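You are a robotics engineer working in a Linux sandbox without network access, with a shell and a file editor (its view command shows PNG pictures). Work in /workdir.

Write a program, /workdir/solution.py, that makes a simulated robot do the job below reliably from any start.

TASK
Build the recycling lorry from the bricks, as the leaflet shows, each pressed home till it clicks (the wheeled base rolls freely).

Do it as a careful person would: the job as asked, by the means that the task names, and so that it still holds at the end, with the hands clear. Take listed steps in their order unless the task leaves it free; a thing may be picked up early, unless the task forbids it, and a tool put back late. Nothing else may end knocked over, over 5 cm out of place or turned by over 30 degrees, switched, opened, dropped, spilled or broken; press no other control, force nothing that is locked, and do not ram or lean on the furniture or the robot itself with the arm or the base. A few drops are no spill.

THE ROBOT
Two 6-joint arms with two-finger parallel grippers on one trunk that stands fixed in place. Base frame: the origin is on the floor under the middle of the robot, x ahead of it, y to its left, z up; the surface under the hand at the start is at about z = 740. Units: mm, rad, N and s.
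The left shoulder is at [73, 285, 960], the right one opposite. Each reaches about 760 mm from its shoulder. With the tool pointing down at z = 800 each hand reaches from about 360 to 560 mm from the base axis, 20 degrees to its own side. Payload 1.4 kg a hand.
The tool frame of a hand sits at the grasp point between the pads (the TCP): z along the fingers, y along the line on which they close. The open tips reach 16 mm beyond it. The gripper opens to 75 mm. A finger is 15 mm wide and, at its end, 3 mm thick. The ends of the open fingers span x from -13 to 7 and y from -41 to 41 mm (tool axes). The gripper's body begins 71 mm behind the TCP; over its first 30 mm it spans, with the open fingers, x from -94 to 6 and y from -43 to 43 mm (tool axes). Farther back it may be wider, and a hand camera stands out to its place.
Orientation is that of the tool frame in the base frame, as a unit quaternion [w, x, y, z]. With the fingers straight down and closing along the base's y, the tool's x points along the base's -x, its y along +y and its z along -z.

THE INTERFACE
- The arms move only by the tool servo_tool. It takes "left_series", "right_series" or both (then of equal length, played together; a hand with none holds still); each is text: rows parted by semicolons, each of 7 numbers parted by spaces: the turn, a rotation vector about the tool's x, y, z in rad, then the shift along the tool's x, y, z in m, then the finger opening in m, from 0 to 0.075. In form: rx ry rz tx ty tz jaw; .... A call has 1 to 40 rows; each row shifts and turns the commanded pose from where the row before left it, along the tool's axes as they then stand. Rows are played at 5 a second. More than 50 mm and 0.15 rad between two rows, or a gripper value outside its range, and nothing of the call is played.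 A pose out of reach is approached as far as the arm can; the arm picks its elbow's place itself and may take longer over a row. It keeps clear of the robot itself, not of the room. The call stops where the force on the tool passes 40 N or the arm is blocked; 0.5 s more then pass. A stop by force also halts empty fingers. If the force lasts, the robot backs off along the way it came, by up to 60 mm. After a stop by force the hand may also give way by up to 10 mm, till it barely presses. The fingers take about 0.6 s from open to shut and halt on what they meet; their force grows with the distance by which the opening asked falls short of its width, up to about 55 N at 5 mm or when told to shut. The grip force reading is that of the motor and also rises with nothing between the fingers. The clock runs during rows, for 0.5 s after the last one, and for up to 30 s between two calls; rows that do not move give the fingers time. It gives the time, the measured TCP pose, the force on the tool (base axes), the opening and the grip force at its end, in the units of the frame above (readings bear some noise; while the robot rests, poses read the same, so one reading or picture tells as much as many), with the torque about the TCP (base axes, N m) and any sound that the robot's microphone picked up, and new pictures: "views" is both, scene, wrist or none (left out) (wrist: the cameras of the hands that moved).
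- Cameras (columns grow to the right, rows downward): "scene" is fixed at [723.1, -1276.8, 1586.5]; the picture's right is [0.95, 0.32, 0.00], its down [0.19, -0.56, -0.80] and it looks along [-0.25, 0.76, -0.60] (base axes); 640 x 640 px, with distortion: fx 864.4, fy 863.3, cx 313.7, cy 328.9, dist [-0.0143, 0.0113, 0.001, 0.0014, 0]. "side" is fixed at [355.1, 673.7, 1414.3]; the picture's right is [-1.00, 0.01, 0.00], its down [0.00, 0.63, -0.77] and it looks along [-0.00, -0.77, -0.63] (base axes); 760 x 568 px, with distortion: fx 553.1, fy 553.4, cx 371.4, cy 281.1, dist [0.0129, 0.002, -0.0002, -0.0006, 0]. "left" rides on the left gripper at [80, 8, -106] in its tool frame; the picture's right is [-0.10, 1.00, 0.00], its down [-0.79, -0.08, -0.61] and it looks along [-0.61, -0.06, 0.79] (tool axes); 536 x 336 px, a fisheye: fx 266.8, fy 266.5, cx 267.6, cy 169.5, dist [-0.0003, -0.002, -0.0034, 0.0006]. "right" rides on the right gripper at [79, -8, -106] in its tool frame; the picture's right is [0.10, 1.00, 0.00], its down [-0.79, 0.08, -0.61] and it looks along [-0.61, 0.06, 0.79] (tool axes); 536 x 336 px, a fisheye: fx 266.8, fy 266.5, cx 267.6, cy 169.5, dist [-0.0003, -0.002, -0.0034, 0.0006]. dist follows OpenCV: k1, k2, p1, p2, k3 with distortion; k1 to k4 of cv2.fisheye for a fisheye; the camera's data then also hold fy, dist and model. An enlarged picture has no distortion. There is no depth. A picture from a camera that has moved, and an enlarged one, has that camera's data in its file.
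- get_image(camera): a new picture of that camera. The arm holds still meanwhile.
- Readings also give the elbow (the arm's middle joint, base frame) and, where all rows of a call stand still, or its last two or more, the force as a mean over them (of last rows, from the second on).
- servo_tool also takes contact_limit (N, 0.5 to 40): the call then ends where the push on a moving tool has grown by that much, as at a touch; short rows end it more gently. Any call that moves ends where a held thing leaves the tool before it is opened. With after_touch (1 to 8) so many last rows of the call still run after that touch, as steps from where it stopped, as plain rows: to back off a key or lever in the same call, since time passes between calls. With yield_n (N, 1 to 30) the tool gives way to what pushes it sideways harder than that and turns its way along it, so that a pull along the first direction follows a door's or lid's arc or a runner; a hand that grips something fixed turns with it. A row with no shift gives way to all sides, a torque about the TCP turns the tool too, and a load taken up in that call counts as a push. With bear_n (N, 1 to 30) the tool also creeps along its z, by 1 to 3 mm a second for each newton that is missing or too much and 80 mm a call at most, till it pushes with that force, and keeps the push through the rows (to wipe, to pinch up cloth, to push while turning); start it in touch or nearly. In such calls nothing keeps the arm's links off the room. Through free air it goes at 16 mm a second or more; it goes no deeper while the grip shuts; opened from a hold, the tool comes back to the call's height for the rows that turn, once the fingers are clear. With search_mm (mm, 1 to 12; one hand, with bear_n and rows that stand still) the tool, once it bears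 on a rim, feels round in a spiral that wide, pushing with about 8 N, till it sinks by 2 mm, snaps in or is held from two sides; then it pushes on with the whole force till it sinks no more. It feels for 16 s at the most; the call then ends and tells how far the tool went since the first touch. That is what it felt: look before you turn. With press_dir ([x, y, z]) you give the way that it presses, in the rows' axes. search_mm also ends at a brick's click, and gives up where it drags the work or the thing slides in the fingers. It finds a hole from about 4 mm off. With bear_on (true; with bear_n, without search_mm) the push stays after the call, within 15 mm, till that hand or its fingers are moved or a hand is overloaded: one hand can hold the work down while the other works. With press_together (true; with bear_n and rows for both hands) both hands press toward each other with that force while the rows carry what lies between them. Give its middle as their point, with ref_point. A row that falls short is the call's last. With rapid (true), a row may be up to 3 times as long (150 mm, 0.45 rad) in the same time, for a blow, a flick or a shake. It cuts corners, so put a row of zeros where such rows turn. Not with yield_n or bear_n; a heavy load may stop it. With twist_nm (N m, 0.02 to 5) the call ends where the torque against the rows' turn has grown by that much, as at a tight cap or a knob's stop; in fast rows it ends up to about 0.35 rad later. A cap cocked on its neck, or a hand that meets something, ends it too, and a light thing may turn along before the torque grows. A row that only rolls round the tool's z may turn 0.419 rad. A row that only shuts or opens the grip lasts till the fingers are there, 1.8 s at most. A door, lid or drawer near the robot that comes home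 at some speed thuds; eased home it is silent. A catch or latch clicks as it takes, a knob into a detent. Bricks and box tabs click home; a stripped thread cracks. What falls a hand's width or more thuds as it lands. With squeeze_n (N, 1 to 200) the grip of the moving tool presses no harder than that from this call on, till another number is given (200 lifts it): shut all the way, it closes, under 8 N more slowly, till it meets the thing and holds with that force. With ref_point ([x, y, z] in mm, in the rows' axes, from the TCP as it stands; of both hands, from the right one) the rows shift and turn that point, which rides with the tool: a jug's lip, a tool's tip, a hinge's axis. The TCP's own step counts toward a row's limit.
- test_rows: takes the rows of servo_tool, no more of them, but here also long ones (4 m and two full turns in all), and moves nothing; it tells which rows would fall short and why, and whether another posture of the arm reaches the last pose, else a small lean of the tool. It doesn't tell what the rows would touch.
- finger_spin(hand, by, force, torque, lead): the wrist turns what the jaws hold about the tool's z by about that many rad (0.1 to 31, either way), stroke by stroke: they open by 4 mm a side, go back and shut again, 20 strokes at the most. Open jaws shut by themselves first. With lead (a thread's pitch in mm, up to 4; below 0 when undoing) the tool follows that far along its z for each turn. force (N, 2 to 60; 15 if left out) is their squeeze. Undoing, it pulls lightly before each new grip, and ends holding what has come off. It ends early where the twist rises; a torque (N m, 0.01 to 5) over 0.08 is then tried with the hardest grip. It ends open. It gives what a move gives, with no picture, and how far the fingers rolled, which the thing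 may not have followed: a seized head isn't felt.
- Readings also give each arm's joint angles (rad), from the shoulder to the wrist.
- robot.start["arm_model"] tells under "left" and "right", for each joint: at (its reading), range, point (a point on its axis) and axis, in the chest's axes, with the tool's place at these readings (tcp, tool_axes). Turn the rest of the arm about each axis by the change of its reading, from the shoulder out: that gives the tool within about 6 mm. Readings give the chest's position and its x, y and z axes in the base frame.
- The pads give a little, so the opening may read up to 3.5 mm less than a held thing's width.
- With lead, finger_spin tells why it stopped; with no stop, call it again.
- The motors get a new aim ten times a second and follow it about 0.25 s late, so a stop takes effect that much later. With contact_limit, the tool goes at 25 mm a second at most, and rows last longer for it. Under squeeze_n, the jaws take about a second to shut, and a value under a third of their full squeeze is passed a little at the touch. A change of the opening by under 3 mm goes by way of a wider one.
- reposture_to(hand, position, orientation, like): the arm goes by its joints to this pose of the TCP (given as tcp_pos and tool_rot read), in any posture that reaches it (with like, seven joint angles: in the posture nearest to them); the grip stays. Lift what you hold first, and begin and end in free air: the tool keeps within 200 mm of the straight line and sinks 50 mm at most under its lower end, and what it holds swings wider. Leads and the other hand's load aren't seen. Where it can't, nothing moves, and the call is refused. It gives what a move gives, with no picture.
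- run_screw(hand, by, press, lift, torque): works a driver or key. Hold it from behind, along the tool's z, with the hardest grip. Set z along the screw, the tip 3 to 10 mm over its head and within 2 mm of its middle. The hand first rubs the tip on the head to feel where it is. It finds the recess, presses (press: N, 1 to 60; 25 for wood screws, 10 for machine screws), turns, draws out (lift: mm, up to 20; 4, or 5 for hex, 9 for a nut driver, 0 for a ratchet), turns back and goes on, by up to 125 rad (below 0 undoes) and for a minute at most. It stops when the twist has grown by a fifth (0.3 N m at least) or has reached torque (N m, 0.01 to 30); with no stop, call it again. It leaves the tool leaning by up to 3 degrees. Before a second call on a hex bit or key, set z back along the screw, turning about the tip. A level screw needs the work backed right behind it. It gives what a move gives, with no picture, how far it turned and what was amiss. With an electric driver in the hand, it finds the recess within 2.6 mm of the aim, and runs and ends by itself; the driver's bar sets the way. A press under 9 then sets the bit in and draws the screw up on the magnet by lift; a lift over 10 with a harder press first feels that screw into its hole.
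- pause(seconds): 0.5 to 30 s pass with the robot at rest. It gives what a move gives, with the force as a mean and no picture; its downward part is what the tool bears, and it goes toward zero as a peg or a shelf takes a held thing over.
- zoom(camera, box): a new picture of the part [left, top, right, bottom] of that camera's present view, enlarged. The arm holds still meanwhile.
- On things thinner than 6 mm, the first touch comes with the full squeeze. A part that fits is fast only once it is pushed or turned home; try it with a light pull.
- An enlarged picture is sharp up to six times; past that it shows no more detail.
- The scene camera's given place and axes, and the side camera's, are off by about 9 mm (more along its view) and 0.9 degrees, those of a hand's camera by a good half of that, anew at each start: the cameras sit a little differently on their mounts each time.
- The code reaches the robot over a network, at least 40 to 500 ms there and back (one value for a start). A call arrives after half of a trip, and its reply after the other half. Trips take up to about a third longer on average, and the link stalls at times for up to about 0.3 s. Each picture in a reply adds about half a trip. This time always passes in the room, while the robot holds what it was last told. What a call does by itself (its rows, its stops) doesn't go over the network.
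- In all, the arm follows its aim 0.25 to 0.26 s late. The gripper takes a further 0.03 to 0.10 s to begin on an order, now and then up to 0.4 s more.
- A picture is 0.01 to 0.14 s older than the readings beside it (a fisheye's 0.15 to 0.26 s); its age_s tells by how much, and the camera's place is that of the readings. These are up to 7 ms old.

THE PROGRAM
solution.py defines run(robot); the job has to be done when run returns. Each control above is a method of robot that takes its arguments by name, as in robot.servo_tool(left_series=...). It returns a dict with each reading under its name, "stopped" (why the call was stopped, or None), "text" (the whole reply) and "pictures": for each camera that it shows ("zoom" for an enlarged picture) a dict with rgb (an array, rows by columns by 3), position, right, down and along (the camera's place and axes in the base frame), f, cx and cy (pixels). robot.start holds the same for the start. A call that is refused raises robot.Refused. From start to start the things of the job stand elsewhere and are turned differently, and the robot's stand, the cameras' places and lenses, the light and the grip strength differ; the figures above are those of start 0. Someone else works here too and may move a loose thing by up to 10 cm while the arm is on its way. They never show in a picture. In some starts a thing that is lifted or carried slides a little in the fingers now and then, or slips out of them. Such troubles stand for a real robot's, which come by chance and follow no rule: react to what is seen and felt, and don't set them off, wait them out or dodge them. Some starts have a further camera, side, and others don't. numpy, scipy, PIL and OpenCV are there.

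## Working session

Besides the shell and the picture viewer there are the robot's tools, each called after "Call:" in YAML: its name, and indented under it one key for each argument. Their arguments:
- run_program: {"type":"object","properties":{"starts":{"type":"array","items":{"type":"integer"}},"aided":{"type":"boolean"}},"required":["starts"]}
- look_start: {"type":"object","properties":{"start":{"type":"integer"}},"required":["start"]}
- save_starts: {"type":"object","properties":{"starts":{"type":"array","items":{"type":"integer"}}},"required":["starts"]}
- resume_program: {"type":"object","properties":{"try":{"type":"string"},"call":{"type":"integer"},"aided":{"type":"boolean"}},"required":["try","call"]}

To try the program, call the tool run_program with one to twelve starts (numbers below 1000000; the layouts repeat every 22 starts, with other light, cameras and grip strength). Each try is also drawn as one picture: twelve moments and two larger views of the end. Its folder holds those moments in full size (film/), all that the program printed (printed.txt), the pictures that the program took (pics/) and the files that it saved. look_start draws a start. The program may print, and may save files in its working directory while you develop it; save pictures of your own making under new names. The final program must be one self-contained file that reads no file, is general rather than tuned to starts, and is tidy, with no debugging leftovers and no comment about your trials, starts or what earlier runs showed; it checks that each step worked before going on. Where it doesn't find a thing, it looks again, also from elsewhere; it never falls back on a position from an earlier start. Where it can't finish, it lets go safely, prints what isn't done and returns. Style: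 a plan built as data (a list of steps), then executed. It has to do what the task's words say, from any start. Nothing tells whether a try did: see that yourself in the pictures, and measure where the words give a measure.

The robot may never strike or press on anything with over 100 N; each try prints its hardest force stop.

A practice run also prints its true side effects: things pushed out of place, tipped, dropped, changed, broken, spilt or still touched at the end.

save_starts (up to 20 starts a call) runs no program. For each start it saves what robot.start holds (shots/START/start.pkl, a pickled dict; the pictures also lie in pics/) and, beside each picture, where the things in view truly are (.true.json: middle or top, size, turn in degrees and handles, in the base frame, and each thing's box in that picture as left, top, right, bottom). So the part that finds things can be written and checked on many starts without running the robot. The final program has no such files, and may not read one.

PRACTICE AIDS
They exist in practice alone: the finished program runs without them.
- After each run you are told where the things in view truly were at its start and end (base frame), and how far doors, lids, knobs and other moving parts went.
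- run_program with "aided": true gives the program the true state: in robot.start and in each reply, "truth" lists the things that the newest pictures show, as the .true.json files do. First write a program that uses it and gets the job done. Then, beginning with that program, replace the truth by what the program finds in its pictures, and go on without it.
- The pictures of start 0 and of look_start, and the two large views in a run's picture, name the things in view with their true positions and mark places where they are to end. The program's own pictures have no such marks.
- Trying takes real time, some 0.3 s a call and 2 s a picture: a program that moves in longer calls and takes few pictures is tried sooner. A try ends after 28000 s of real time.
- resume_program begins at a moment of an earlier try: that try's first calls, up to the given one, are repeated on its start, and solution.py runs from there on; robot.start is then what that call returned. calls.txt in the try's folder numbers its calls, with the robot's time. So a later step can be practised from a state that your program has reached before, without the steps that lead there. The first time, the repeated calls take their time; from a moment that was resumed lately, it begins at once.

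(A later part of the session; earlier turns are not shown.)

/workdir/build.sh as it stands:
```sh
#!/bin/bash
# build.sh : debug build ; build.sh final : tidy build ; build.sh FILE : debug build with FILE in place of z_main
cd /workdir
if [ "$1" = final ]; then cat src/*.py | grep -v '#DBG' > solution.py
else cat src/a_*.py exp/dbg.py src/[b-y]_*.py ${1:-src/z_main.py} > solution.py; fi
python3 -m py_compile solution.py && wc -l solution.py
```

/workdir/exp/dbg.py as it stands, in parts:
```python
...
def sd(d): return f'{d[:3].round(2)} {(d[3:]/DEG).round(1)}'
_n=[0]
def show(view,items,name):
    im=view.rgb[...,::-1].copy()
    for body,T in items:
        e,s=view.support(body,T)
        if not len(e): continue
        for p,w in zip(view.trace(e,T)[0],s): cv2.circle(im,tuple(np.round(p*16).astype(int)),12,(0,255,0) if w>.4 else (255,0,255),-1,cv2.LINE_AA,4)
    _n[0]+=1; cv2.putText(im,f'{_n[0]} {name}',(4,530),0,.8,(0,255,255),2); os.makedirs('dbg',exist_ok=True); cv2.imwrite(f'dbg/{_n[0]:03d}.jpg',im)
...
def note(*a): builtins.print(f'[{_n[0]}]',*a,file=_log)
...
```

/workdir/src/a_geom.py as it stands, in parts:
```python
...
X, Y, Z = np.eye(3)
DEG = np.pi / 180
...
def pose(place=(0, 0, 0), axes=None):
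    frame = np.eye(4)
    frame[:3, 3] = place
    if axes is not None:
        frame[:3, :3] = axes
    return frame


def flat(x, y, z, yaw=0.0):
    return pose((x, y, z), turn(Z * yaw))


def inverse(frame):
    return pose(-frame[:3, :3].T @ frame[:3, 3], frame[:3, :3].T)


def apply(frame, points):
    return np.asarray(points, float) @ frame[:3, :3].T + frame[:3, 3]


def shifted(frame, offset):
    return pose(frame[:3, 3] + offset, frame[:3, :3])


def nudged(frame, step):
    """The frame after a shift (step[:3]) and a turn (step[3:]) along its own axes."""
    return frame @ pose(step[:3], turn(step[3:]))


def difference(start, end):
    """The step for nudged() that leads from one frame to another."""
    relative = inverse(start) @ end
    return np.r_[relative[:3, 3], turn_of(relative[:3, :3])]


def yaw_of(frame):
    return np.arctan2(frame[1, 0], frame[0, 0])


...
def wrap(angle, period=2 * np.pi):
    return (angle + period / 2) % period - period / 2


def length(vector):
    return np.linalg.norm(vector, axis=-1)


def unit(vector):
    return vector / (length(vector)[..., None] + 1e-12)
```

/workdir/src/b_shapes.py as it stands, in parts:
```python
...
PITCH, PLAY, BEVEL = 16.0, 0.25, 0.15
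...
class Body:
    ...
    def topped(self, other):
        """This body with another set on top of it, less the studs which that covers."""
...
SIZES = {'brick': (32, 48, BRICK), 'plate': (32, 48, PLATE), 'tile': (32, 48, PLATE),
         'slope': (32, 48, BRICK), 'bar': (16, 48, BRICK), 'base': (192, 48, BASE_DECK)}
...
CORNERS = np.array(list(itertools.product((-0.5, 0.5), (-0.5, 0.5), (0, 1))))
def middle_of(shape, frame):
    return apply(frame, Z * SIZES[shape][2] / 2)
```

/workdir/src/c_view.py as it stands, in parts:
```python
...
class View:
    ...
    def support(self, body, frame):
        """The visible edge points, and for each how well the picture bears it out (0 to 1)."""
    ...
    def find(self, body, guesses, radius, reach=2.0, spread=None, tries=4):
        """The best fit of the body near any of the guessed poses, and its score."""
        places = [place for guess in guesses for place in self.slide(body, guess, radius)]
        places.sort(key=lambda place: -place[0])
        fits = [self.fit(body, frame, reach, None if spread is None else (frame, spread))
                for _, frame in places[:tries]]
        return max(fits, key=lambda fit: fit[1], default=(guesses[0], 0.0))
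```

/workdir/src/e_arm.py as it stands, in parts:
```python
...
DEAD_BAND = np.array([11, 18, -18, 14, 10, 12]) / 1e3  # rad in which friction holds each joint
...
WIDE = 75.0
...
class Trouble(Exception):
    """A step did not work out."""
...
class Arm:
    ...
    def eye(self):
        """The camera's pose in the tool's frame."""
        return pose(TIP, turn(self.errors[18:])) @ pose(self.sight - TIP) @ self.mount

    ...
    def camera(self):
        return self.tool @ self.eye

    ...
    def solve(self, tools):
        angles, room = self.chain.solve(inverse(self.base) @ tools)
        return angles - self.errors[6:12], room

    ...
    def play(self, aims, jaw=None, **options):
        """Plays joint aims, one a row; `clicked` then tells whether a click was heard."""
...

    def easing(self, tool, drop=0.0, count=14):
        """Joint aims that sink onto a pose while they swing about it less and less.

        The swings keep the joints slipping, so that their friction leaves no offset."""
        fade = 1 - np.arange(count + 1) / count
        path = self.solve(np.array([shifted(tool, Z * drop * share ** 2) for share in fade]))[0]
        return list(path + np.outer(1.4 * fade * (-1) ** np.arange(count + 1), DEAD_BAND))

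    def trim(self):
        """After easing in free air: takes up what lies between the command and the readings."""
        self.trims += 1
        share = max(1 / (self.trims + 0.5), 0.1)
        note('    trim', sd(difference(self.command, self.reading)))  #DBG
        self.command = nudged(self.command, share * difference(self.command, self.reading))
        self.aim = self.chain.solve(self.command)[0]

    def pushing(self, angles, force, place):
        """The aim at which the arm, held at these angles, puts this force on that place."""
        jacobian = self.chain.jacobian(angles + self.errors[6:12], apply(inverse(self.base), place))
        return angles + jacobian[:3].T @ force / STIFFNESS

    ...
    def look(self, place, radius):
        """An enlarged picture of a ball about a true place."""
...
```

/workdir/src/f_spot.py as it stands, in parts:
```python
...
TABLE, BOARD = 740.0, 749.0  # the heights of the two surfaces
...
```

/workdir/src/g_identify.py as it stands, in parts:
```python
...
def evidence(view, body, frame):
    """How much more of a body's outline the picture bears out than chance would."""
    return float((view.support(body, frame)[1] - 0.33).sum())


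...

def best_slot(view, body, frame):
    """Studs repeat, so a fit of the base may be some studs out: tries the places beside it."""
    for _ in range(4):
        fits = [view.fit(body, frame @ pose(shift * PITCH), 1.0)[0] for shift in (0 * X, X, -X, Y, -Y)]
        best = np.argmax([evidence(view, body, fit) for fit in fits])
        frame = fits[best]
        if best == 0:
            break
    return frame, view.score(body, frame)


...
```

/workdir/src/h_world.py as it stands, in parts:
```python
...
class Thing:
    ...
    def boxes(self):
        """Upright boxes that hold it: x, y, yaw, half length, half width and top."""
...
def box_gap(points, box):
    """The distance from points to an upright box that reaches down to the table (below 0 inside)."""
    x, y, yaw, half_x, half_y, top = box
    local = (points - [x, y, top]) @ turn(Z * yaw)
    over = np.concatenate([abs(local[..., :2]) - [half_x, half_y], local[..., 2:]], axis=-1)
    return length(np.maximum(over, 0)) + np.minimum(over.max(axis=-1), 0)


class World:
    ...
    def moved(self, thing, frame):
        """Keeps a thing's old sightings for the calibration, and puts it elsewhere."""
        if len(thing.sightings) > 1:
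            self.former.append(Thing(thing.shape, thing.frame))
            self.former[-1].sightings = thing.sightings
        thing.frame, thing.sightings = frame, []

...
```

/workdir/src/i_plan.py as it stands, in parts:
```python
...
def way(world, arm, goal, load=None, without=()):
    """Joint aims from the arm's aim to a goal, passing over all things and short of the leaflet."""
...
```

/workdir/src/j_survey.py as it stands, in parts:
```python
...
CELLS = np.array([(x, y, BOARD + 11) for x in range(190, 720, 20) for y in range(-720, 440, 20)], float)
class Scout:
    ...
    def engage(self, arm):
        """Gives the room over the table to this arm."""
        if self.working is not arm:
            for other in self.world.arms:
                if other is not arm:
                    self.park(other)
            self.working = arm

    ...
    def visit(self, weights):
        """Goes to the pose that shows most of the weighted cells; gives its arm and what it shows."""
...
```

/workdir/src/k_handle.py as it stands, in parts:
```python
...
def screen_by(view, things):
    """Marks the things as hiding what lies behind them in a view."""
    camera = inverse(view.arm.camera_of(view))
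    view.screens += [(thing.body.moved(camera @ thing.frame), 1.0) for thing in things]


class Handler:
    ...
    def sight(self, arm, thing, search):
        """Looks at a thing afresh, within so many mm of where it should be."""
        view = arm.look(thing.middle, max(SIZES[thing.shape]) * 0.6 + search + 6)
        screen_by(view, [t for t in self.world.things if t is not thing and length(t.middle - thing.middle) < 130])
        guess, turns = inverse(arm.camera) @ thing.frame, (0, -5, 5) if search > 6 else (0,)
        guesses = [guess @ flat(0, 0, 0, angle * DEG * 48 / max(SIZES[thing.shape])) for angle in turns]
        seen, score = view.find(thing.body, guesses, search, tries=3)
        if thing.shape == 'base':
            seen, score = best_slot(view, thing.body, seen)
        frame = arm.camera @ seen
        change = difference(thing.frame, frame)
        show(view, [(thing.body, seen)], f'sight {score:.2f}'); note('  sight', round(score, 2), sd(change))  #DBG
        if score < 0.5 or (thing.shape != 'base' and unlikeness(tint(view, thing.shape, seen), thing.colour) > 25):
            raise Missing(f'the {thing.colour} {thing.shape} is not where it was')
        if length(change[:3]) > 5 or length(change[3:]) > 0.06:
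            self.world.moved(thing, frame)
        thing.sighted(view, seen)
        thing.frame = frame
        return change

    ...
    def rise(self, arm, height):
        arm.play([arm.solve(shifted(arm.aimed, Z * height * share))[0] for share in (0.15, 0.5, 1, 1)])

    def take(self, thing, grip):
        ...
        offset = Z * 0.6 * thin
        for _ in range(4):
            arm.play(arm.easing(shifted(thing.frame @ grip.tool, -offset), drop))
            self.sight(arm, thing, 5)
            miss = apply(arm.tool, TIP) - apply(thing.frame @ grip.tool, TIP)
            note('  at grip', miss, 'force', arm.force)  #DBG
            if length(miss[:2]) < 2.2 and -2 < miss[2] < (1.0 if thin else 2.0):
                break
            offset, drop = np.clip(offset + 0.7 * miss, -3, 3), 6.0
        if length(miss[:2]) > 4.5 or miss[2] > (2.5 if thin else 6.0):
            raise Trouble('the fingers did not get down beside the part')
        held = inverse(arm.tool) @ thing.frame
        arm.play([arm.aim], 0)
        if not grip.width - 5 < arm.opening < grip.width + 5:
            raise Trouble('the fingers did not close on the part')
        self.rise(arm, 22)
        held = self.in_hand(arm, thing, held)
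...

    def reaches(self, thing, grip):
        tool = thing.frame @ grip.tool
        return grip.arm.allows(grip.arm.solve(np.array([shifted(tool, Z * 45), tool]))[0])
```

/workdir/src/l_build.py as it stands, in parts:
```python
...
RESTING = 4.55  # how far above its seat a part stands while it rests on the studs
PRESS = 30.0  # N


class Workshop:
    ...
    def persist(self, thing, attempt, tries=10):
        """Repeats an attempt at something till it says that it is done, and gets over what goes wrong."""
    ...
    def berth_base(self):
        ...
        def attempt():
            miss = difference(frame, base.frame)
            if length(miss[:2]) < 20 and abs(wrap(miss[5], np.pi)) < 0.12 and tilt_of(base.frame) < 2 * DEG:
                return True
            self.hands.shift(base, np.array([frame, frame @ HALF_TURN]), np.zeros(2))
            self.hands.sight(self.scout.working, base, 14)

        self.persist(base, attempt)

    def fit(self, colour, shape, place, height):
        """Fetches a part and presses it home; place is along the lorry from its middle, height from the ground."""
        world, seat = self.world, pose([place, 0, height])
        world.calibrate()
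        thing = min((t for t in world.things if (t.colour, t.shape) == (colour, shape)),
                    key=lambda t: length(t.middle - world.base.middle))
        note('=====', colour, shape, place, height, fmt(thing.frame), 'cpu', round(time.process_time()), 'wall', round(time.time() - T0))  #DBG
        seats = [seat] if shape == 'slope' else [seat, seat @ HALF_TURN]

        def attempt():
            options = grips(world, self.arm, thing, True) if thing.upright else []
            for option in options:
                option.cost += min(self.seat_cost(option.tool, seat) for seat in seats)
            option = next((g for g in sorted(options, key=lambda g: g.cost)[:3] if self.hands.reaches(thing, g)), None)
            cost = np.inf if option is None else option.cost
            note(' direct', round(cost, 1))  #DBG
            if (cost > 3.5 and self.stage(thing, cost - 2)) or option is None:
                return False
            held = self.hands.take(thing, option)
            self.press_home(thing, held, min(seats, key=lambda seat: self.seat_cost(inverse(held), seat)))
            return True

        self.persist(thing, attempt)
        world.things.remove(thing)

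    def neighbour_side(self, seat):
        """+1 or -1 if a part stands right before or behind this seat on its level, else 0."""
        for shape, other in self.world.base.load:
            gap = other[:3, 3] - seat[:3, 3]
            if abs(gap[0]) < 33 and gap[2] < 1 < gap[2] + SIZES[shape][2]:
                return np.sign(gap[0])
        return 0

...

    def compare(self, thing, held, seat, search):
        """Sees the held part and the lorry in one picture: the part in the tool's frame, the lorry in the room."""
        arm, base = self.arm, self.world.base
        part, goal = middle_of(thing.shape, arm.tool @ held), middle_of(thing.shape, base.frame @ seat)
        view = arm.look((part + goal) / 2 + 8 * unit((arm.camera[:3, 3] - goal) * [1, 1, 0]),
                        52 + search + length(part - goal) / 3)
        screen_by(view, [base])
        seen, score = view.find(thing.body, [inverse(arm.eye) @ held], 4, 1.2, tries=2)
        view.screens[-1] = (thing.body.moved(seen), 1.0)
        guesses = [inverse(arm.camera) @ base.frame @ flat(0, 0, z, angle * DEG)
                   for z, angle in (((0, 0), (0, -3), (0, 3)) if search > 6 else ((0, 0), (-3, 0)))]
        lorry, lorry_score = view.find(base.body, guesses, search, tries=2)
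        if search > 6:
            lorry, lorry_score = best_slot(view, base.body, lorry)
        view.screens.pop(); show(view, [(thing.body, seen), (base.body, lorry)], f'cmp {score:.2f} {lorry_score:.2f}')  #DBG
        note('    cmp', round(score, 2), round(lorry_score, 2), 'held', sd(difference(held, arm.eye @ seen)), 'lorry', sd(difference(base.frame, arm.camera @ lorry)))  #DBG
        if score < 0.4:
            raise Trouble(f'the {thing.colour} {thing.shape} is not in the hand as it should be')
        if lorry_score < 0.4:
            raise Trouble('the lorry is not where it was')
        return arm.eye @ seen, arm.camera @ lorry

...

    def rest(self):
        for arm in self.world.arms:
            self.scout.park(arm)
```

View /workdir/v/a.png

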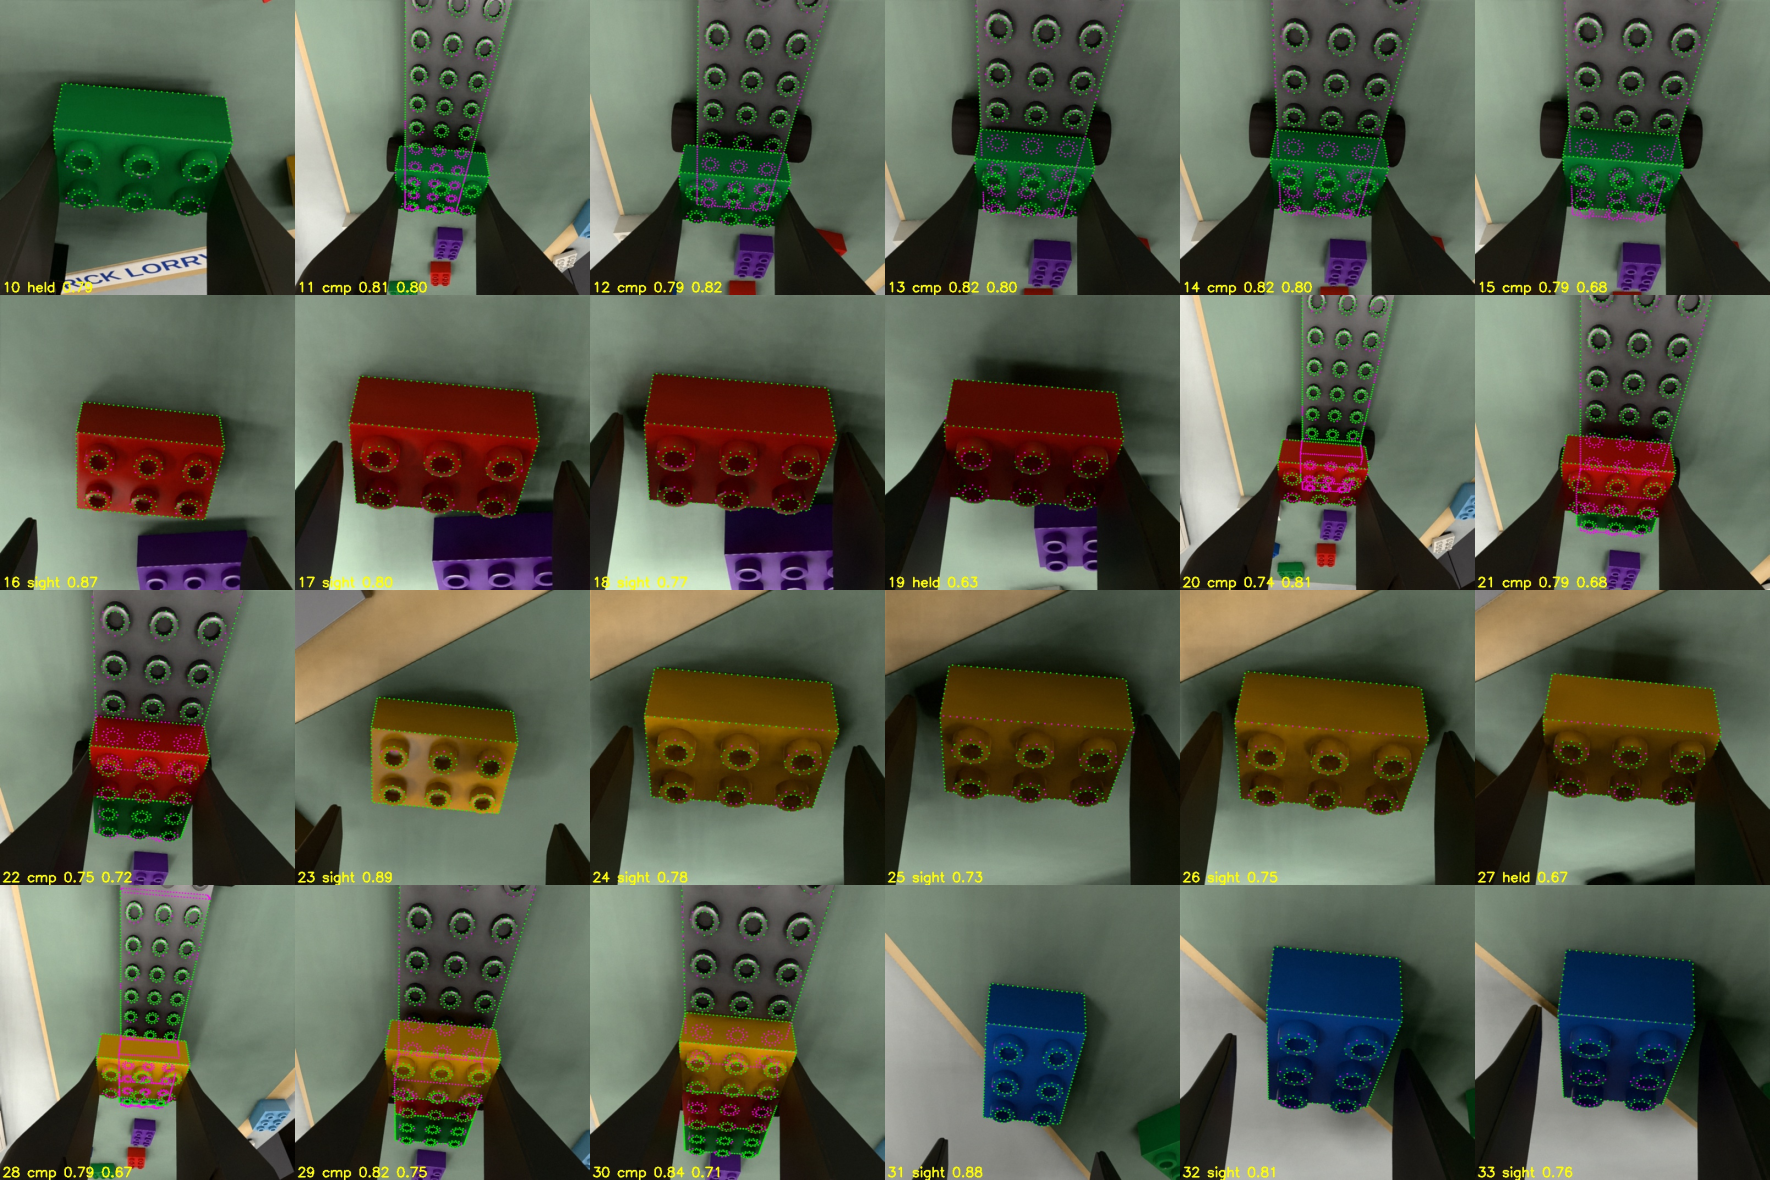

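```bash
cd /workdir; cp -r src src_v1; python3 - <<'EOF'
import re
def sub(path, old, new):
    s=open(path).read(); assert s.count(old)==1,(path,old,s.count(old)); open(path,'w').write(s.replace(old,new))
sub('src/e_arm.py','''    def easing(self, tool, drop=0.0, count=14):
        """Joint aims that sink onto a pose while they swing about it less and less.

        The swings keep the joints slipping, so that their friction leaves no offset."""
        fade = 1 - np.arange(count + 1) / count
        path = self.solve(np.array([shifted(tool, Z * drop * share ** 2) for share in fade]))[0]
        return list(path + np.outer(1.4 * fade * (-1) ** np.arange(count + 1), DEAD_BAND))
''','''    def swaying(self, tools, swings):
        """Joint aims along a path that swing about it, by so many dead bands in each row.

        The swings keep the joints slipping, so that their friction leaves no offset."""
        signs = (-1) ** np.arange(len(tools))
        return list(self.solve(np.array(tools))[0] + np.outer(swings * signs, DEAD_BAND))

    def easing(self, tool, drop=0.0):
        """Joint aims that sink onto a pose and then swing about it less and less."""
        heights = drop * np.linspace(1, 0, 1 + int(np.ceil(drop / 8)))[1:] ** 1.5
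        swings = np.r_[np.full(len(heights), 1.3), np.linspace(1.4, 0, 14)]
        return self.swaying([shifted(tool, Z * z) for z in (*heights, *[0] * 14)], swings)
''')
sub('src/g_identify.py','''def best_slot(view, body, frame):
    """Studs repeat, so a fit of the base may be some studs out: tries the places beside it."""
    for _ in range(4):
        fits = [view.fit(body, frame @ pose(shift * PITCH), 1.0)[0] for shift in (0 * X, X, -X, Y, -Y)]
        best = np.argmax([evidence(view, body, fit) for fit in fits])
''','''def best_slot(view, body, frame, margin=0.0):
    """Studs repeat, so a fit of the base may be some studs out: tries the places beside it."""
    for _ in range(4):
        fits = [view.fit(body, frame @ pose(shift * PITCH), 1.0)[0] for shift in (0 * X, X, -X, Y, -Y)]
        weights = np.array([evidence(view, body, fit) for fit in fits])
        if margin: note('    slots', (weights - weights[0]).round(), round(weights[0]))  #DBG
        best = np.argmax(weights + margin * np.eye(5)[0])
''')
sub('src/k_handle.py','''            seen, score = best_slot(view, thing.body, seen)''','''            seen, score = best_slot(view, thing.body, seen, 25)''')
sub('src/k_handle.py','''    def reaches(self, thing, grip):
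        tool''','''    def reaches(self, thing, grip):
        self.scout.engage(grip.arm)
        tool''')
sub('src/k_handle.py','''offset, drop = np.clip(offset + 0.7 * miss, -3, 3), 6.0''','''offset, drop = np.clip(offset + 0.6 * miss, -3, 3), 0.0''')
sub('src/k_handle.py','''        arm.play([arm.solve(shifted(arm.aimed, Z * height * share))[0] for share in (0.15, 0.5, 1, 1)])''',
'''        heights = [*np.arange(3, min(height, 22), 5), (height + 20) / 2, height, height]
        swings = 1.0 * (np.array(heights) < 21)
        arm.play(arm.swaying([shifted(arm.aimed, Z * z) for z in heights], swings))''')
s=open('src/l_build.py').read()
a=s.index('    def compare('); b=s.index('    def rest(')
s=s[:a]+'''    def compare(self, thing, held, seat, guess, turns=(0,)):
        """Sees the held part and the lorry in one picture: the part in the tool's frame, the lorry in the room.

        The lorry is sought within less than half a stud of the guess."""
        arm, base = self.arm, self.world.base
        part, goal = middle_of(thing.shape, arm.tool @ held), middle_of(thing.shape, guess @ seat)
        view = arm.look((part + goal) / 2 + 8 * unit((arm.camera[:3, 3] - goal) * [1, 1, 0]),
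                        57 + length(part - goal) / 3)
        screen_by(view, [base])
        seen, score = view.find(thing.body, [inverse(arm.eye) @ held], 4, 1.2, tries=2)
        view.screens[-1] = (thing.body.moved(seen), 1.0)
        spot = inverse(arm.camera) @ guess @ pose(seat[:3, 3])
        guesses = [spot @ flat(0, 0, 0, angle * DEG) @ pose(-seat[:3, 3]) for angle in turns]
        lorry, lorry_score = view.find(base.body, guesses, 5, tries=2)
        show(view, [(base.body, lorry)], f'cmp {score:.2f} {lorry_score:.2f}', (thing.body, seen))  #DBG
        note('    cmp', round(score, 2), round(lorry_score, 2), 'held', sd(difference(held, arm.eye @ seen)), 'lorry', sd(difference(guess @ seat, arm.camera @ lorry @ seat)))  #DBG
        if score < 0.4:
            raise Trouble(f'the {thing.colour} {thing.shape} is not in the hand as it should be')
        if lorry_score < 0.4:
            raise Trouble('the lorry is not where it was')
        return arm.eye @ seen, arm.camera @ lorry

    def press(self, spot):
        """Presses down on a spot, harder each time, till a click is heard."""
        arm, touch = self.arm, self.arm.angles
        for forces in ((10, 17, 24, 30, 35), (39, 42), (45, 47)):
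            try:
                arm.play([arm.pushing(touch, -Z * force, spot) for force in forces])
            except Trouble:
                break
            note('    press', forces[-1], arm.force, 'CLICK' if arm.clicked else '')  #DBG
            if arm.clicked or length(arm.force) > 35:
                break
        clicked = arm.clicked
        arm.play([arm.pushing(touch, -Z * force, spot) for force in (24, 14, 6, 4)])
        return clicked

    def press_home(self, thing, held, seat):
        """Sets the held part on its studs again and again till it clicks, then lets go."""
        arm, world, base = self.arm, self.world, self.world.base
        aside = -X * self.neighbour_side(seat)
        drift = self.drift.setdefault((seat @ inverse(held))[0, 0] > 0, np.zeros(6))

        def tool_at(offset):
            spot = nudged(base.frame @ pose(seat[:3, 3] + offset), -drift)
            return spot @ pose(axes=seat[:3, :3]) @ inverse(held)

        def miss_at(lorry):
            return difference(lorry @ pose(seat[:3, 3]), arm.tool @ held @ pose(axes=seat[:3, :3].T))

        def follow(lorry):
            base.frame = nudged(base.frame, difference(base.frame, lorry) * [1, 1, 0, 0, 0, 1])

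        tall = aside.any() and SIZES[thing.shape][2] > 10
        above = 42 if tall else 30
        load = apply(held, CORNERS * SIZES[thing.shape])
        arm.play(way(world, arm, tool_at(7 * aside + Z * above), load, [thing]))
        held, base.frame = self.compare(thing, held, seat, base.frame, (0, -3, 3))
        arm.play(arm.easing(tool_at(7 * aside + Z * 13), above - 13))
        arm.trim()
        held, base.frame = self.compare(thing, held, seat, base.frame)
        fade = np.linspace(1, 0, 28)
        for attempt in range(30):
            spot = apply(base.frame, seat[:3, 3])
            aims = arm.swaying([tool_at(aside * (1 + 3 * tall) * share ** 2 + Z * (6.2 + 3.8 * share))
                                for share in fade], 1.5 * fade)
            aims += [arm.pushing(arm.solve(tool_at(Z * RESTING))[0], -Z * 5, spot)] * 2
            arm.play(([arm.solve(tool_at(Z * 13 + 2 * aside))[0]] * 2 if attempt else []) + aims)
            held, lorry = self.compare(thing, held, seat, base.frame @ pose(-2 * aside))
            miss, rolled = miss_at(lorry), difference(base.frame, lorry)[0]
            ray = unit(lorry[:3, :3].T @ (spot - arm.camera[:3, 3]))
            level = miss[:3] + ray * np.clip(RESTING - miss[2], -1, 1) / ray[2]
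            note('  peck', attempt, sd(miss), 'level', level[:2], 'rolled', round(rolled, 1), 'drift', sd(drift), 'F', arm.force)  #DBG
            follow(lorry)
            if miss[2] < 4.0 or (miss[2] < 5.6 and min(length(miss[:2]), length(level[:2])) < 1.0):
                grip = inverse(arm.tool) @ lorry
                clicked = self.press(spot)
                held, lorry = self.compare(thing, held, seat, arm.tool @ grip @ pose(Z * (3 * clicked)))
                note('  pressed', 'CLICK' if clicked else '', sd(miss_at(lorry)))  #DBG
                follow(lorry)
                if clicked:
                    break
                if miss_at(lorry)[2] < 3.0:
                    continue
            miss[:2] = level[:2] + X[:2] * rolled * (rolled * aside[0] < -1)
            drift += 0.35 * np.clip(miss, [-2, -2, 0, -0.02, -0.02, -0.02], [2, 2, 0, 0.02, 0.02, 0.02])
        else:
            raise Trouble(f'the {thing.colour} {thing.shape} does not go home')
        base.load.append((thing.shape, seat))
        base.body = base.body.topped(thing.body.moved(seat))
        world.things.remove(thing)
        self.let_go(inverse(arm.tool) @ lorry)

    def let_go(self, held):
        """Leads the lorry back toward its berth by the part just pressed on, and lets go of it."""
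        arm, base = self.arm, self.world.base
        back = difference(base.frame, flat(*self.berth[:2], BOARD, self.berth[2]))
        back[5] = wrap(yaw_of(base.frame) - self.berth[2], np.pi) * -1
        back[:2] = base.frame[:3, :2].T @ ([*self.berth[:2], base.frame[2, 3]] - base.frame[:3, 3])
        goal = nudged(base.frame, np.clip(back, -np.array([10, 5, 0, 0, 0, 0.04]), [10, 5, 0, 0, 0, 0.04]))
        arm.play(arm.easing(goal @ inverse(held)))
        note('  back', sd(back), 'got', sd(difference(goal, arm.tool @ held)), arm.force)  #DBG
        self.world.moved(base, nudged(goal, difference(goal, arm.tool @ held) * [1, 1, 0, 0, 0, 1]))
        arm.play([arm.aim], WIDE)
        self.hands.rise(arm, 80)
        self.hands.sight(arm, base, 6)

'''+s[b:]
s=s.replace('''        self.persist(thing, attempt)
        world.things.remove(thing)
''','''        self.persist(thing, attempt)
''')
s=s.replace("PRESS = 30.0  # N\n","")
s=s.replace('''            self.hands.sight(self.scout.working, base, 14)

        self.persist(base, attempt)
''','''            self.view_lorry()

        self.view_lorry()
        self.persist(base, attempt)

    def view_lorry(self):
        """Looks at the whole lorry from above."""
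        base = self.world.base
        arm = self.scout.visit(1.0 * (box_gap(CELLS * [1, 1, 0], base.boxes()[0]) < 20))[0]
        self.hands.sight(arm, base, 14)
''')
open('src/l_build.py','w').write(s)
sub('exp/dbg.py','''def show(view,items,name):
    im=view.rgb[...,::-1].copy()
    for body,T in items:
        e,s=view.support(body,T)
''','''def show(view,items,name,held=None):
    im=view.rgb[...,::-1].copy()
    for k,(body,T) in enumerate(items+([held] if held else [])):
        keep=view.screens
        if k==len(items): view.screens=keep[:-1]
        e,s=view.support(body,T); view.screens=keep
''')
EOF
./build.sh
```

```text
1802 solution.py
```

Call:
run_program:
  starts: [0,21,4,7,1,9]

```text
start 0: the program ran to its end; ended at 982 s after 595 calls; force stops 17, the hardest at 43 N; side effects: none; picture: runs/021_start0/film.png
truly, at the start (base frame, mm): dark grey wheeled base middle [448.0, -276.0, 767.0], turned -108.0 degrees; blue two-by-three brick middle [333.0, 296.0, 752.0], turned 35.0 degrees; yellow two-by-three brick middle [294.0, -305.0, 761.0], turned -124.0 degrees; red two-by-three brick middle [349.0, -89.0, 761.0], turned 79.0 degrees; green two-by-three brick middle [356.0, 92.0, 761.0], turned -116.0 degrees; black two-by-three brick middle [289.0, 175.0, 761.0], turned 54.0 degrees; white two-by-three brick middle [508.0, -99.0, 761.0], turned 15.0 degrees; blue two-by-three brick middle [513.0, 25.0, 761.0], turned 54.0 degrees; yellow two-by-three brick middle [297.0, 21.0, 761.0], turned -91.0 degrees; red two-by-three brick middle [406.0, 23.0, 761.0], turned 96.0 degrees; green two-by-three brick middle [465.0, 102.0, 761.0], turned -166.0 degrees; orange two-by-three sloped brick middle [293.0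, -656.0, 752.0], turned 120.0 degrees; light blue two-by-three brick middle [250.0, -151.0, 760.0], turned -80.0 degrees; grey two-by-three building tile middle [383.0, -663.0, 743.0], turned -58.0 degrees; grey two-by-three building tile middle [406.0, -485.0, 752.0], turned 87.0 degrees; grey two-by-three building tile middle [220.0, -564.0, 748.0], turned 108.0 degrees
truly, at the end (base frame, mm): dark grey wheeled base middle [420.0, -251.0, 767.0], turned -90.0 degrees; blue two-by-three brick middle [333.0, 296.0, 752.0], turned 35.0 degrees; yellow two-by-three brick middle [420.0, -267.0, 793.0], turned 0.0 degrees; red two-by-three brick middle [420.0, -235.0, 793.0], turned -180.0 degrees; green two-by-three brick middle [420.0, -203.0, 793.0], turned -180.0 degrees; black two-by-three brick middle [421.0, -331.0, 793.0], turned 0.0 degrees; white two-by-three brick middle [420.0, -171.0, 793.0], turned 0.0 degrees; blue two-by-three brick middle [420.0, -299.0, 793.0], turned 0.0 degrees; yellow two-by-three brick middle [293.0, 21.0, 761.0], turned -90.0 degrees; red two-by-three brick middle [407.0, 23.0, 761.0], turned 96.0 degrees; green two-by-three brick middle [306.0, 142.0, 765.0], turned -151.0 degrees; orange two-by-three sloped brick middle [293.0, -656.0, 752.0], turned 120.0 degrees; light blue two-by-three brick middle [250.0, -151.0, 760.0], turned -80.0 degrees; grey two-by-three building tile middle [383.0, -663.0, 743.0], turned -58.0 degrees; grey two-by-three building tile middle [407.0, -485.0, 752.0], turned 87.0 degrees; grey two-by-three building tile middle [220.0, -564.0, 748.0], turned 108.0 degrees
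EXC Trouble('gave up on the green brick')

start 21: the program ran to its end; ended at 1206 s after 765 calls; force stops 1, the hardest at 41 N; side effects: none; picture: runs/021_start21/film.png
truly, at the start (base frame, mm): dark grey wheeled base middle [487.0, -296.0, 767.0], turned -106.0 degrees; blue two-by-three brick middle [457.0, 79.0, 761.0], turned 21.0 degrees; yellow two-by-three brick middle [407.0, -528.0, 761.0], turned -109.0 degrees; red two-by-three brick middle [258.0, -505.0, 760.0], turned 46.0 degrees; green two-by-three brick middle [370.0, 184.0, 761.0], turned -94.0 degrees; black two-by-three brick middle [420.0, -137.0, 761.0], turned -165.0 degrees; white two-by-three brick middle [522.0, 3.0, 761.0], turned 29.0 degrees; blue two-by-three brick middle [298.0, -173.0, 761.0], turned -15.0 degrees; yellow two-by-three brick middle [317.0, 299.0, 752.0], turned 133.0 degrees; red two-by-three brick middle [201.0, -211.0, 752.0], turned -89.0 degrees; green two-by-three brick middle [491.0, 171.0, 761.0], turned -161.0 degrees; orange two-by-three sloped brick middle [236.0, -359.0, 760.0], turned -160.0 degrees; light blue two-by-three brick middle [224.0, 121.0, 758.0], turned -164.0 degrees; grey two-by-three building tile middle [276.0, -588.0, 752.0], turned 153.0 degrees; grey two-by-three building tile middle [340.0, -601.0, 751.0], turned -92.0 degrees; grey two-by-three building tile middle [485.0, -475.0, 752.0], turned -74.0 degrees
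truly, at the end (base frame, mm): dark grey wheeled base middle [455.0, -317.0, 767.0], turned -98.0 degrees; blue two-by-three brick middle [448.0, -364.0, 812.0], turned -8.0 degrees; yellow two-by-three brick middle [453.0, -332.0, 793.0], turned -8.0 degrees; red two-by-three brick middle [457.0, -301.0, 793.0], turned 172.0 degrees; green two-by-three brick middle [462.0, -269.0, 812.0], turned -8.0 degrees; black two-by-three brick middle [444.0, -396.0, 793.0], turned -8.0 degrees; white two-by-three brick middle [466.0, -237.0, 793.0], turned 172.0 degrees; blue two-by-three brick middle [448.0, -364.0, 793.0], turned -8.0 degrees; yellow two-by-three brick middle [453.0, -332.0, 812.0], turned -8.0 degrees; red two-by-three brick middle [457.0, -301.0, 812.0], turned 172.0 degrees; green two-by-three brick middle [462.0, -269.0, 793.0], turned 172.0 degrees; orange two-by-three sloped brick middle [237.0, -359.0, 760.0], turned -160.0 degrees; light blue two-by-three brick middle [224.0, 121.0, 757.0], turned -163.0 degrees; grey two-by-three building tile middle [277.0, -588.0, 752.0], turned 153.0 degrees; grey two-by-three building tile middle [341.0, -602.0, 751.0], turned -91.0 degrees; grey two-by-three building tile middle [486.0, -475.0, 752.0], turned -74.0 degrees
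EXC Trouble('gave up on the light blue brick')

start 4: the program ran to its end; ended at 354 s after 318 calls; force stops 0; side effects: none; picture: runs/021_start4/film.png
truly, at the start (base frame, mm): dark grey wheeled base middle [441.0, -200.0, 767.0], turned 94.0 degrees; blue two-by-three brick middle [249.0, -247.0, 760.0], turned -162.0 degrees; yellow two-by-three brick middle [428.0, -378.0, 761.0], turned 50.0 degrees; red two-by-three brick middle [288.0, -157.0, 761.0], turned 117.0 degrees; green two-by-three brick middle [498.0, 223.0, 761.0], turned -126.0 degrees; black two-by-three brick middle [493.0, 303.0, 752.0], turned -178.0 degrees; white two-by-three brick middle [284.0, 292.0, 752.0], turned 126.0 degrees; blue two-by-three brick middle [474.0, 23.0, 761.0], turned 118.0 degrees; yellow two-by-three brick middle [332.0, 121.0, 761.0], turned 32.0 degrees; red two-by-three brick middle [220.0, 86.0, 756.0], turned -90.0 degrees; green two-by-three brick middle [518.0, -41.0, 761.0], turned -173.0 degrees; orange two-by-three sloped brick middle [216.0, -64.0, 756.0], turned 77.0 degrees; light blue two-by-three brick middle [305.0, -1.0, 761.0], turned -161.0 degrees; grey two-by-three building tile middle [254.0, -465.0, 752.0], turned 44.0 degrees; grey two-by-three building tile middle [216.0, -574.0, 743.0], turned 39.0 degrees; grey two-by-three building tile middle [295.0, -591.0, 743.0], turned 28.0 degrees
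truly, at the end (base frame, mm): dark grey wheeled base middle [438.0, -198.0, 767.0], turned 97.0 degrees; blue two-by-three brick middle [249.0, -247.0, 760.0], turned -162.0 degrees; yellow two-by-three brick middle [428.0, -378.0, 761.0], turned 50.0 degrees; red two-by-three brick middle [288.0, -157.0, 761.0], turned 117.0 degrees; green two-by-three brick middle [498.0, 223.0, 761.0], turned -125.0 degrees; black two-by-three brick middle [493.0, 303.0, 752.0], turned -178.0 degrees; white two-by-three brick middle [284.0, 292.0, 752.0], turned 126.0 degrees; blue two-by-three brick middle [474.0, 23.0, 761.0], turned 118.0 degrees; yellow two-by-three brick middle [332.0, 121.0, 761.0], turned 32.0 degrees; red two-by-three brick middle [220.0, 86.0, 756.0], turned -90.0 degrees; green two-by-three brick middle [432.0, -150.0, 793.0], turned -173.0 degrees; orange two-by-three sloped brick middle [216.0, -64.0, 756.0], turned 77.0 degrees; light blue two-by-three brick middle [305.0, -1.0, 761.0], turned -161.0 degrees; grey two-by-three building tile middle [254.0, -465.0, 752.0], turned 44.0 degrees; grey two-by-three building tile middle [216.0, -574.0, 743.0], turned 39.0 degrees; grey two-by-three building tile middle [295.0, -591.0, 743.0], turned 28.0 degrees
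EXC Trouble('the green brick is nowhere to be seen')

start 7: the program ran to its end; ended at 920 s after 552 calls; force stops 1, the hardest at 40 N; side effects: none; picture: runs/021_start7/film.png
truly, at the start (base frame, mm): dark grey wheeled base middle [563.0, -118.0, 767.0], turned -165.0 degrees; blue two-by-three brick middle [443.0, 223.0, 761.0], turned -102.0 degrees; yellow two-by-three brick middle [414.0, -138.0, 761.0], turned 120.0 degrees; red two-by-three brick middle [551.0, -233.0, 761.0], turned 37.0 degrees; green two-by-three brick middle [423.0, -44.0, 761.0], turned -6.0 degrees; black two-by-three brick middle [658.0, 252.0, 761.0], turned -58.0 degrees; white two-by-three brick middle [417.0, 380.0, 752.0], turned -34.0 degrees; blue two-by-three brick middle [646.0, 183.0, 761.0], turned -42.0 degrees; yellow two-by-three brick middle [645.0, 106.0, 761.0], turned -41.0 degrees; red two-by-three brick middle [560.0, 160.0, 761.0], turned -109.0 degrees; green two-by-three brick middle [365.0, -207.0, 756.0], turned 5.0 degrees; orange two-by-three sloped brick middle [564.0, -308.0, 761.0], turned 15.0 degrees; light blue two-by-three brick middle [368.0, 189.0, 757.0], turned -27.0 degrees; grey two-by-three building tile middle [626.0, -392.0, 752.0], turned 112.0 degrees; grey two-by-three building tile middle [387.0, -430.0, 751.0], turned 172.0 degrees; grey two-by-three building tile middle [390.0, -501.0, 751.0], turned 32.0 degrees
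truly, at the end (base frame, mm): dark grey wheeled base middle [472.0, -141.0, 767.0], turned -82.0 degrees; blue two-by-three brick middle [479.0, -188.0, 793.0], turned 8.0 degrees; yellow two-by-three brick middle [474.0, -156.0, 793.0], turned -172.0 degrees; red two-by-three brick middle [470.0, -125.0, 793.0], turned 8.0 degrees; green two-by-three brick middle [486.0, -456.0, 761.0], turned -120.0 degrees; black two-by-three brick middle [555.0, -201.0, 761.0], turned -176.0 degrees; white two-by-three brick middle [461.0, -61.0, 793.0], turned 8.0 degrees; blue two-by-three brick middle [646.0, 183.0, 761.0], turned -42.0 degrees; yellow two-by-three brick middle [645.0, 106.0, 761.0], turned -41.0 degrees; red two-by-three brick middle [560.0, 160.0, 761.0], turned -109.0 degrees; green two-by-three brick middle [465.0, -93.0, 793.0], turned 8.0 degrees; orange two-by-three sloped brick middle [564.0, -308.0, 761.0], turned 15.0 degrees; light blue two-by-three brick middle [368.0, 189.0, 757.0], turned -27.0 degrees; grey two-by-three building tile middle [626.0, -392.0, 752.0], turned 112.0 degrees; grey two-by-three building tile middle [387.0, -430.0, 751.0], turned 172.0 degrees; grey two-by-three building tile middle [391.0, -501.0, 751.0], turned 32.0 degrees
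EXC Trouble('gave up on the black brick')

start 1: the program ran to its end; ended at 516 s after 482 calls; force stops 0; side effects: none; picture: runs/021_start1/film.png
truly, at the start (base frame, mm): dark grey wheeled base middle [389.0, -266.0, 763.0], turned -100.0 degrees; blue two-by-three brick middle [590.0, 25.0, 761.0], turned 77.0 degrees; yellow two-by-three brick middle [631.0, -379.0, 761.0], turned -52.0 degrees; red two-by-three brick middle [598.0, -479.0, 761.0], turned -99.0 degrees; green two-by-three brick middle [615.0, 136.0, 761.0], turned 8.0 degrees; black two-by-three brick middle [495.0, 253.0, 752.0], turned 101.0 degrees; white two-by-three brick middle [671.0, -41.0, 761.0], turned -126.0 degrees; blue two-by-three brick middle [377.0, 263.0, 752.0], turned -157.0 degrees; yellow two-by-three brick middle [492.0, 95.0, 761.0], turned -12.0 degrees; red two-by-three brick middle [544.0, -154.0, 761.0], turned 137.0 degrees; green two-by-three brick middle [375.0, -80.0, 758.0], turned -20.0 degrees; orange two-by-three sloped brick middle [465.0, -613.0, 757.0], turned 24.0 degrees; light blue two-by-three brick middle [522.0, 170.0, 761.0], turned -144.0 degrees; grey two-by-three building tile middle [404.0, -585.0, 752.0], turned 2.0 degrees; grey two-by-three building tile middle [603.0, -609.0, 749.0], turned -38.0 degrees; grey two-by-three building tile middle [449.0, -535.0, 752.0], turned 4.0 degrees
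truly, at the end (base frame, mm): dark grey wheeled base middle [469.0, -241.0, 767.0], turned -84.0 degrees; blue two-by-three brick middle [590.0, 25.0, 761.0], turned 77.0 degrees; yellow two-by-three brick middle [470.0, -257.0, 793.0], turned 6.0 degrees; red two-by-three brick middle [598.0, -479.0, 761.0], turned -99.0 degrees; green two-by-three brick middle [615.0, 136.0, 761.0], turned 9.0 degrees; black two-by-three brick middle [495.0, 253.0, 752.0], turned 101.0 degrees; white two-by-three brick middle [671.0, -41.0, 761.0], turned -126.0 degrees; blue two-by-three brick middle [377.0, 263.0, 752.0], turned -157.0 degrees; yellow two-by-three brick middle [492.0, 95.0, 761.0], turned -12.0 degrees; red two-by-three brick middle [467.0, -225.0, 793.0], turned -174.0 degrees; green two-by-three brick middle [464.0, -193.0, 793.0], turned 6.0 degrees; orange two-by-three sloped brick middle [465.0, -613.0, 757.0], turned 24.0 degrees; light blue two-by-three brick middle [522.0, 170.0, 761.0], turned -144.0 degrees; grey two-by-three building tile middle [404.0, -585.0, 752.0], turned 2.0 degrees; grey two-by-three building tile middle [603.0, -609.0, 749.0], turned -38.0 degrees; grey two-by-three building tile middle [449.0, -535.0, 752.0], turned 4.0 degrees
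EXC Trouble('the yellow brick is nowhere to be seen')

start 9: the program ran to its end; ended at 946 s after 620 calls; force stops 1, the hardest at 40 N; side effects: none; picture: runs/021_start9/film.png
truly, at the start (base frame, mm): dark grey wheeled base middle [585.0, -222.0, 767.0], turned -89.0 degrees; blue two-by-three brick middle [403.0, -19.0, 760.0], turned -43.0 degrees; yellow two-by-three brick middle [429.0, -236.0, 761.0], turned -111.0 degrees; red two-by-three brick middle [425.0, -143.0, 761.0], turned -123.0 degrees; green two-by-three brick middle [616.0, 206.0, 759.0], turned 90.0 degrees; black two-by-three brick middle [435.0, -76.0, 761.0], turned -175.0 degrees; white two-by-three brick middle [383.0, 208.0, 756.0], turned 41.0 degrees; blue two-by-three brick middle [625.0, 41.0, 761.0], turned -132.0 degrees; yellow two-by-three brick middle [504.0, -247.0, 761.0], turned -167.0 degrees; red two-by-three brick middle [526.0, 255.0, 752.0], turned -153.0 degrees; green two-by-three brick middle [477.0, 86.0, 761.0], turned -163.0 degrees; orange two-by-three sloped brick middle [563.0, -455.0, 761.0], turned -79.0 degrees; light blue two-by-three brick middle [378.0, 54.0, 758.0], turned -119.0 degrees; grey two-by-three building tile middle [380.0, -446.0, 750.0], turned -55.0 degrees; grey two-by-three building tile middle [566.0, -534.0, 752.0], turned -139.0 degrees; grey two-by-three building tile middle [370.0, -521.0, 748.0], turned -23.0 degrees
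truly, at the end (base frame, mm): dark grey wheeled base middle [477.0, -255.0, 767.0], turned -90.0 degrees; blue two-by-three brick middle [477.0, -303.0, 793.0], turned 0.0 degrees; yellow two-by-three brick middle [477.0, -271.0, 793.0], turned -180.0 degrees; red two-by-three brick middle [477.0, -239.0, 793.0], turned 0.0 degrees; green two-by-three brick middle [616.0, 214.0, 757.0], turned 92.0 degrees; black two-by-three brick middle [477.0, -335.0, 793.0], turned -180.0 degrees; white two-by-three brick middle [477.0, -175.0, 793.0], turned -180.0 degrees; blue two-by-three brick middle [625.0, 41.0, 761.0], turned -132.0 degrees; yellow two-by-three brick middle [472.0, -546.0, 761.0], turned 120.0 degrees; red two-by-three brick middle [526.0, 255.0, 752.0], turned -153.0 degrees; green two-by-three brick middle [477.0, -207.0, 793.0], turned -180.0 degrees; orange two-by-three sloped brick middle [563.0, -455.0, 761.0], turned -79.0 degrees; light blue two-by-three brick middle [378.0, 54.0, 758.0], turned -118.0 degrees; grey two-by-three building tile middle [380.0, -446.0, 750.0], turned -55.0 degrees; grey two-by-three building tile middle [567.0, -534.0, 752.0], turned -139.0 degrees; grey two-by-three building tile middle [370.0, -521.0, 748.0], turned -23.0 degrees
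EXC Trouble('gave up on the green brick')
```

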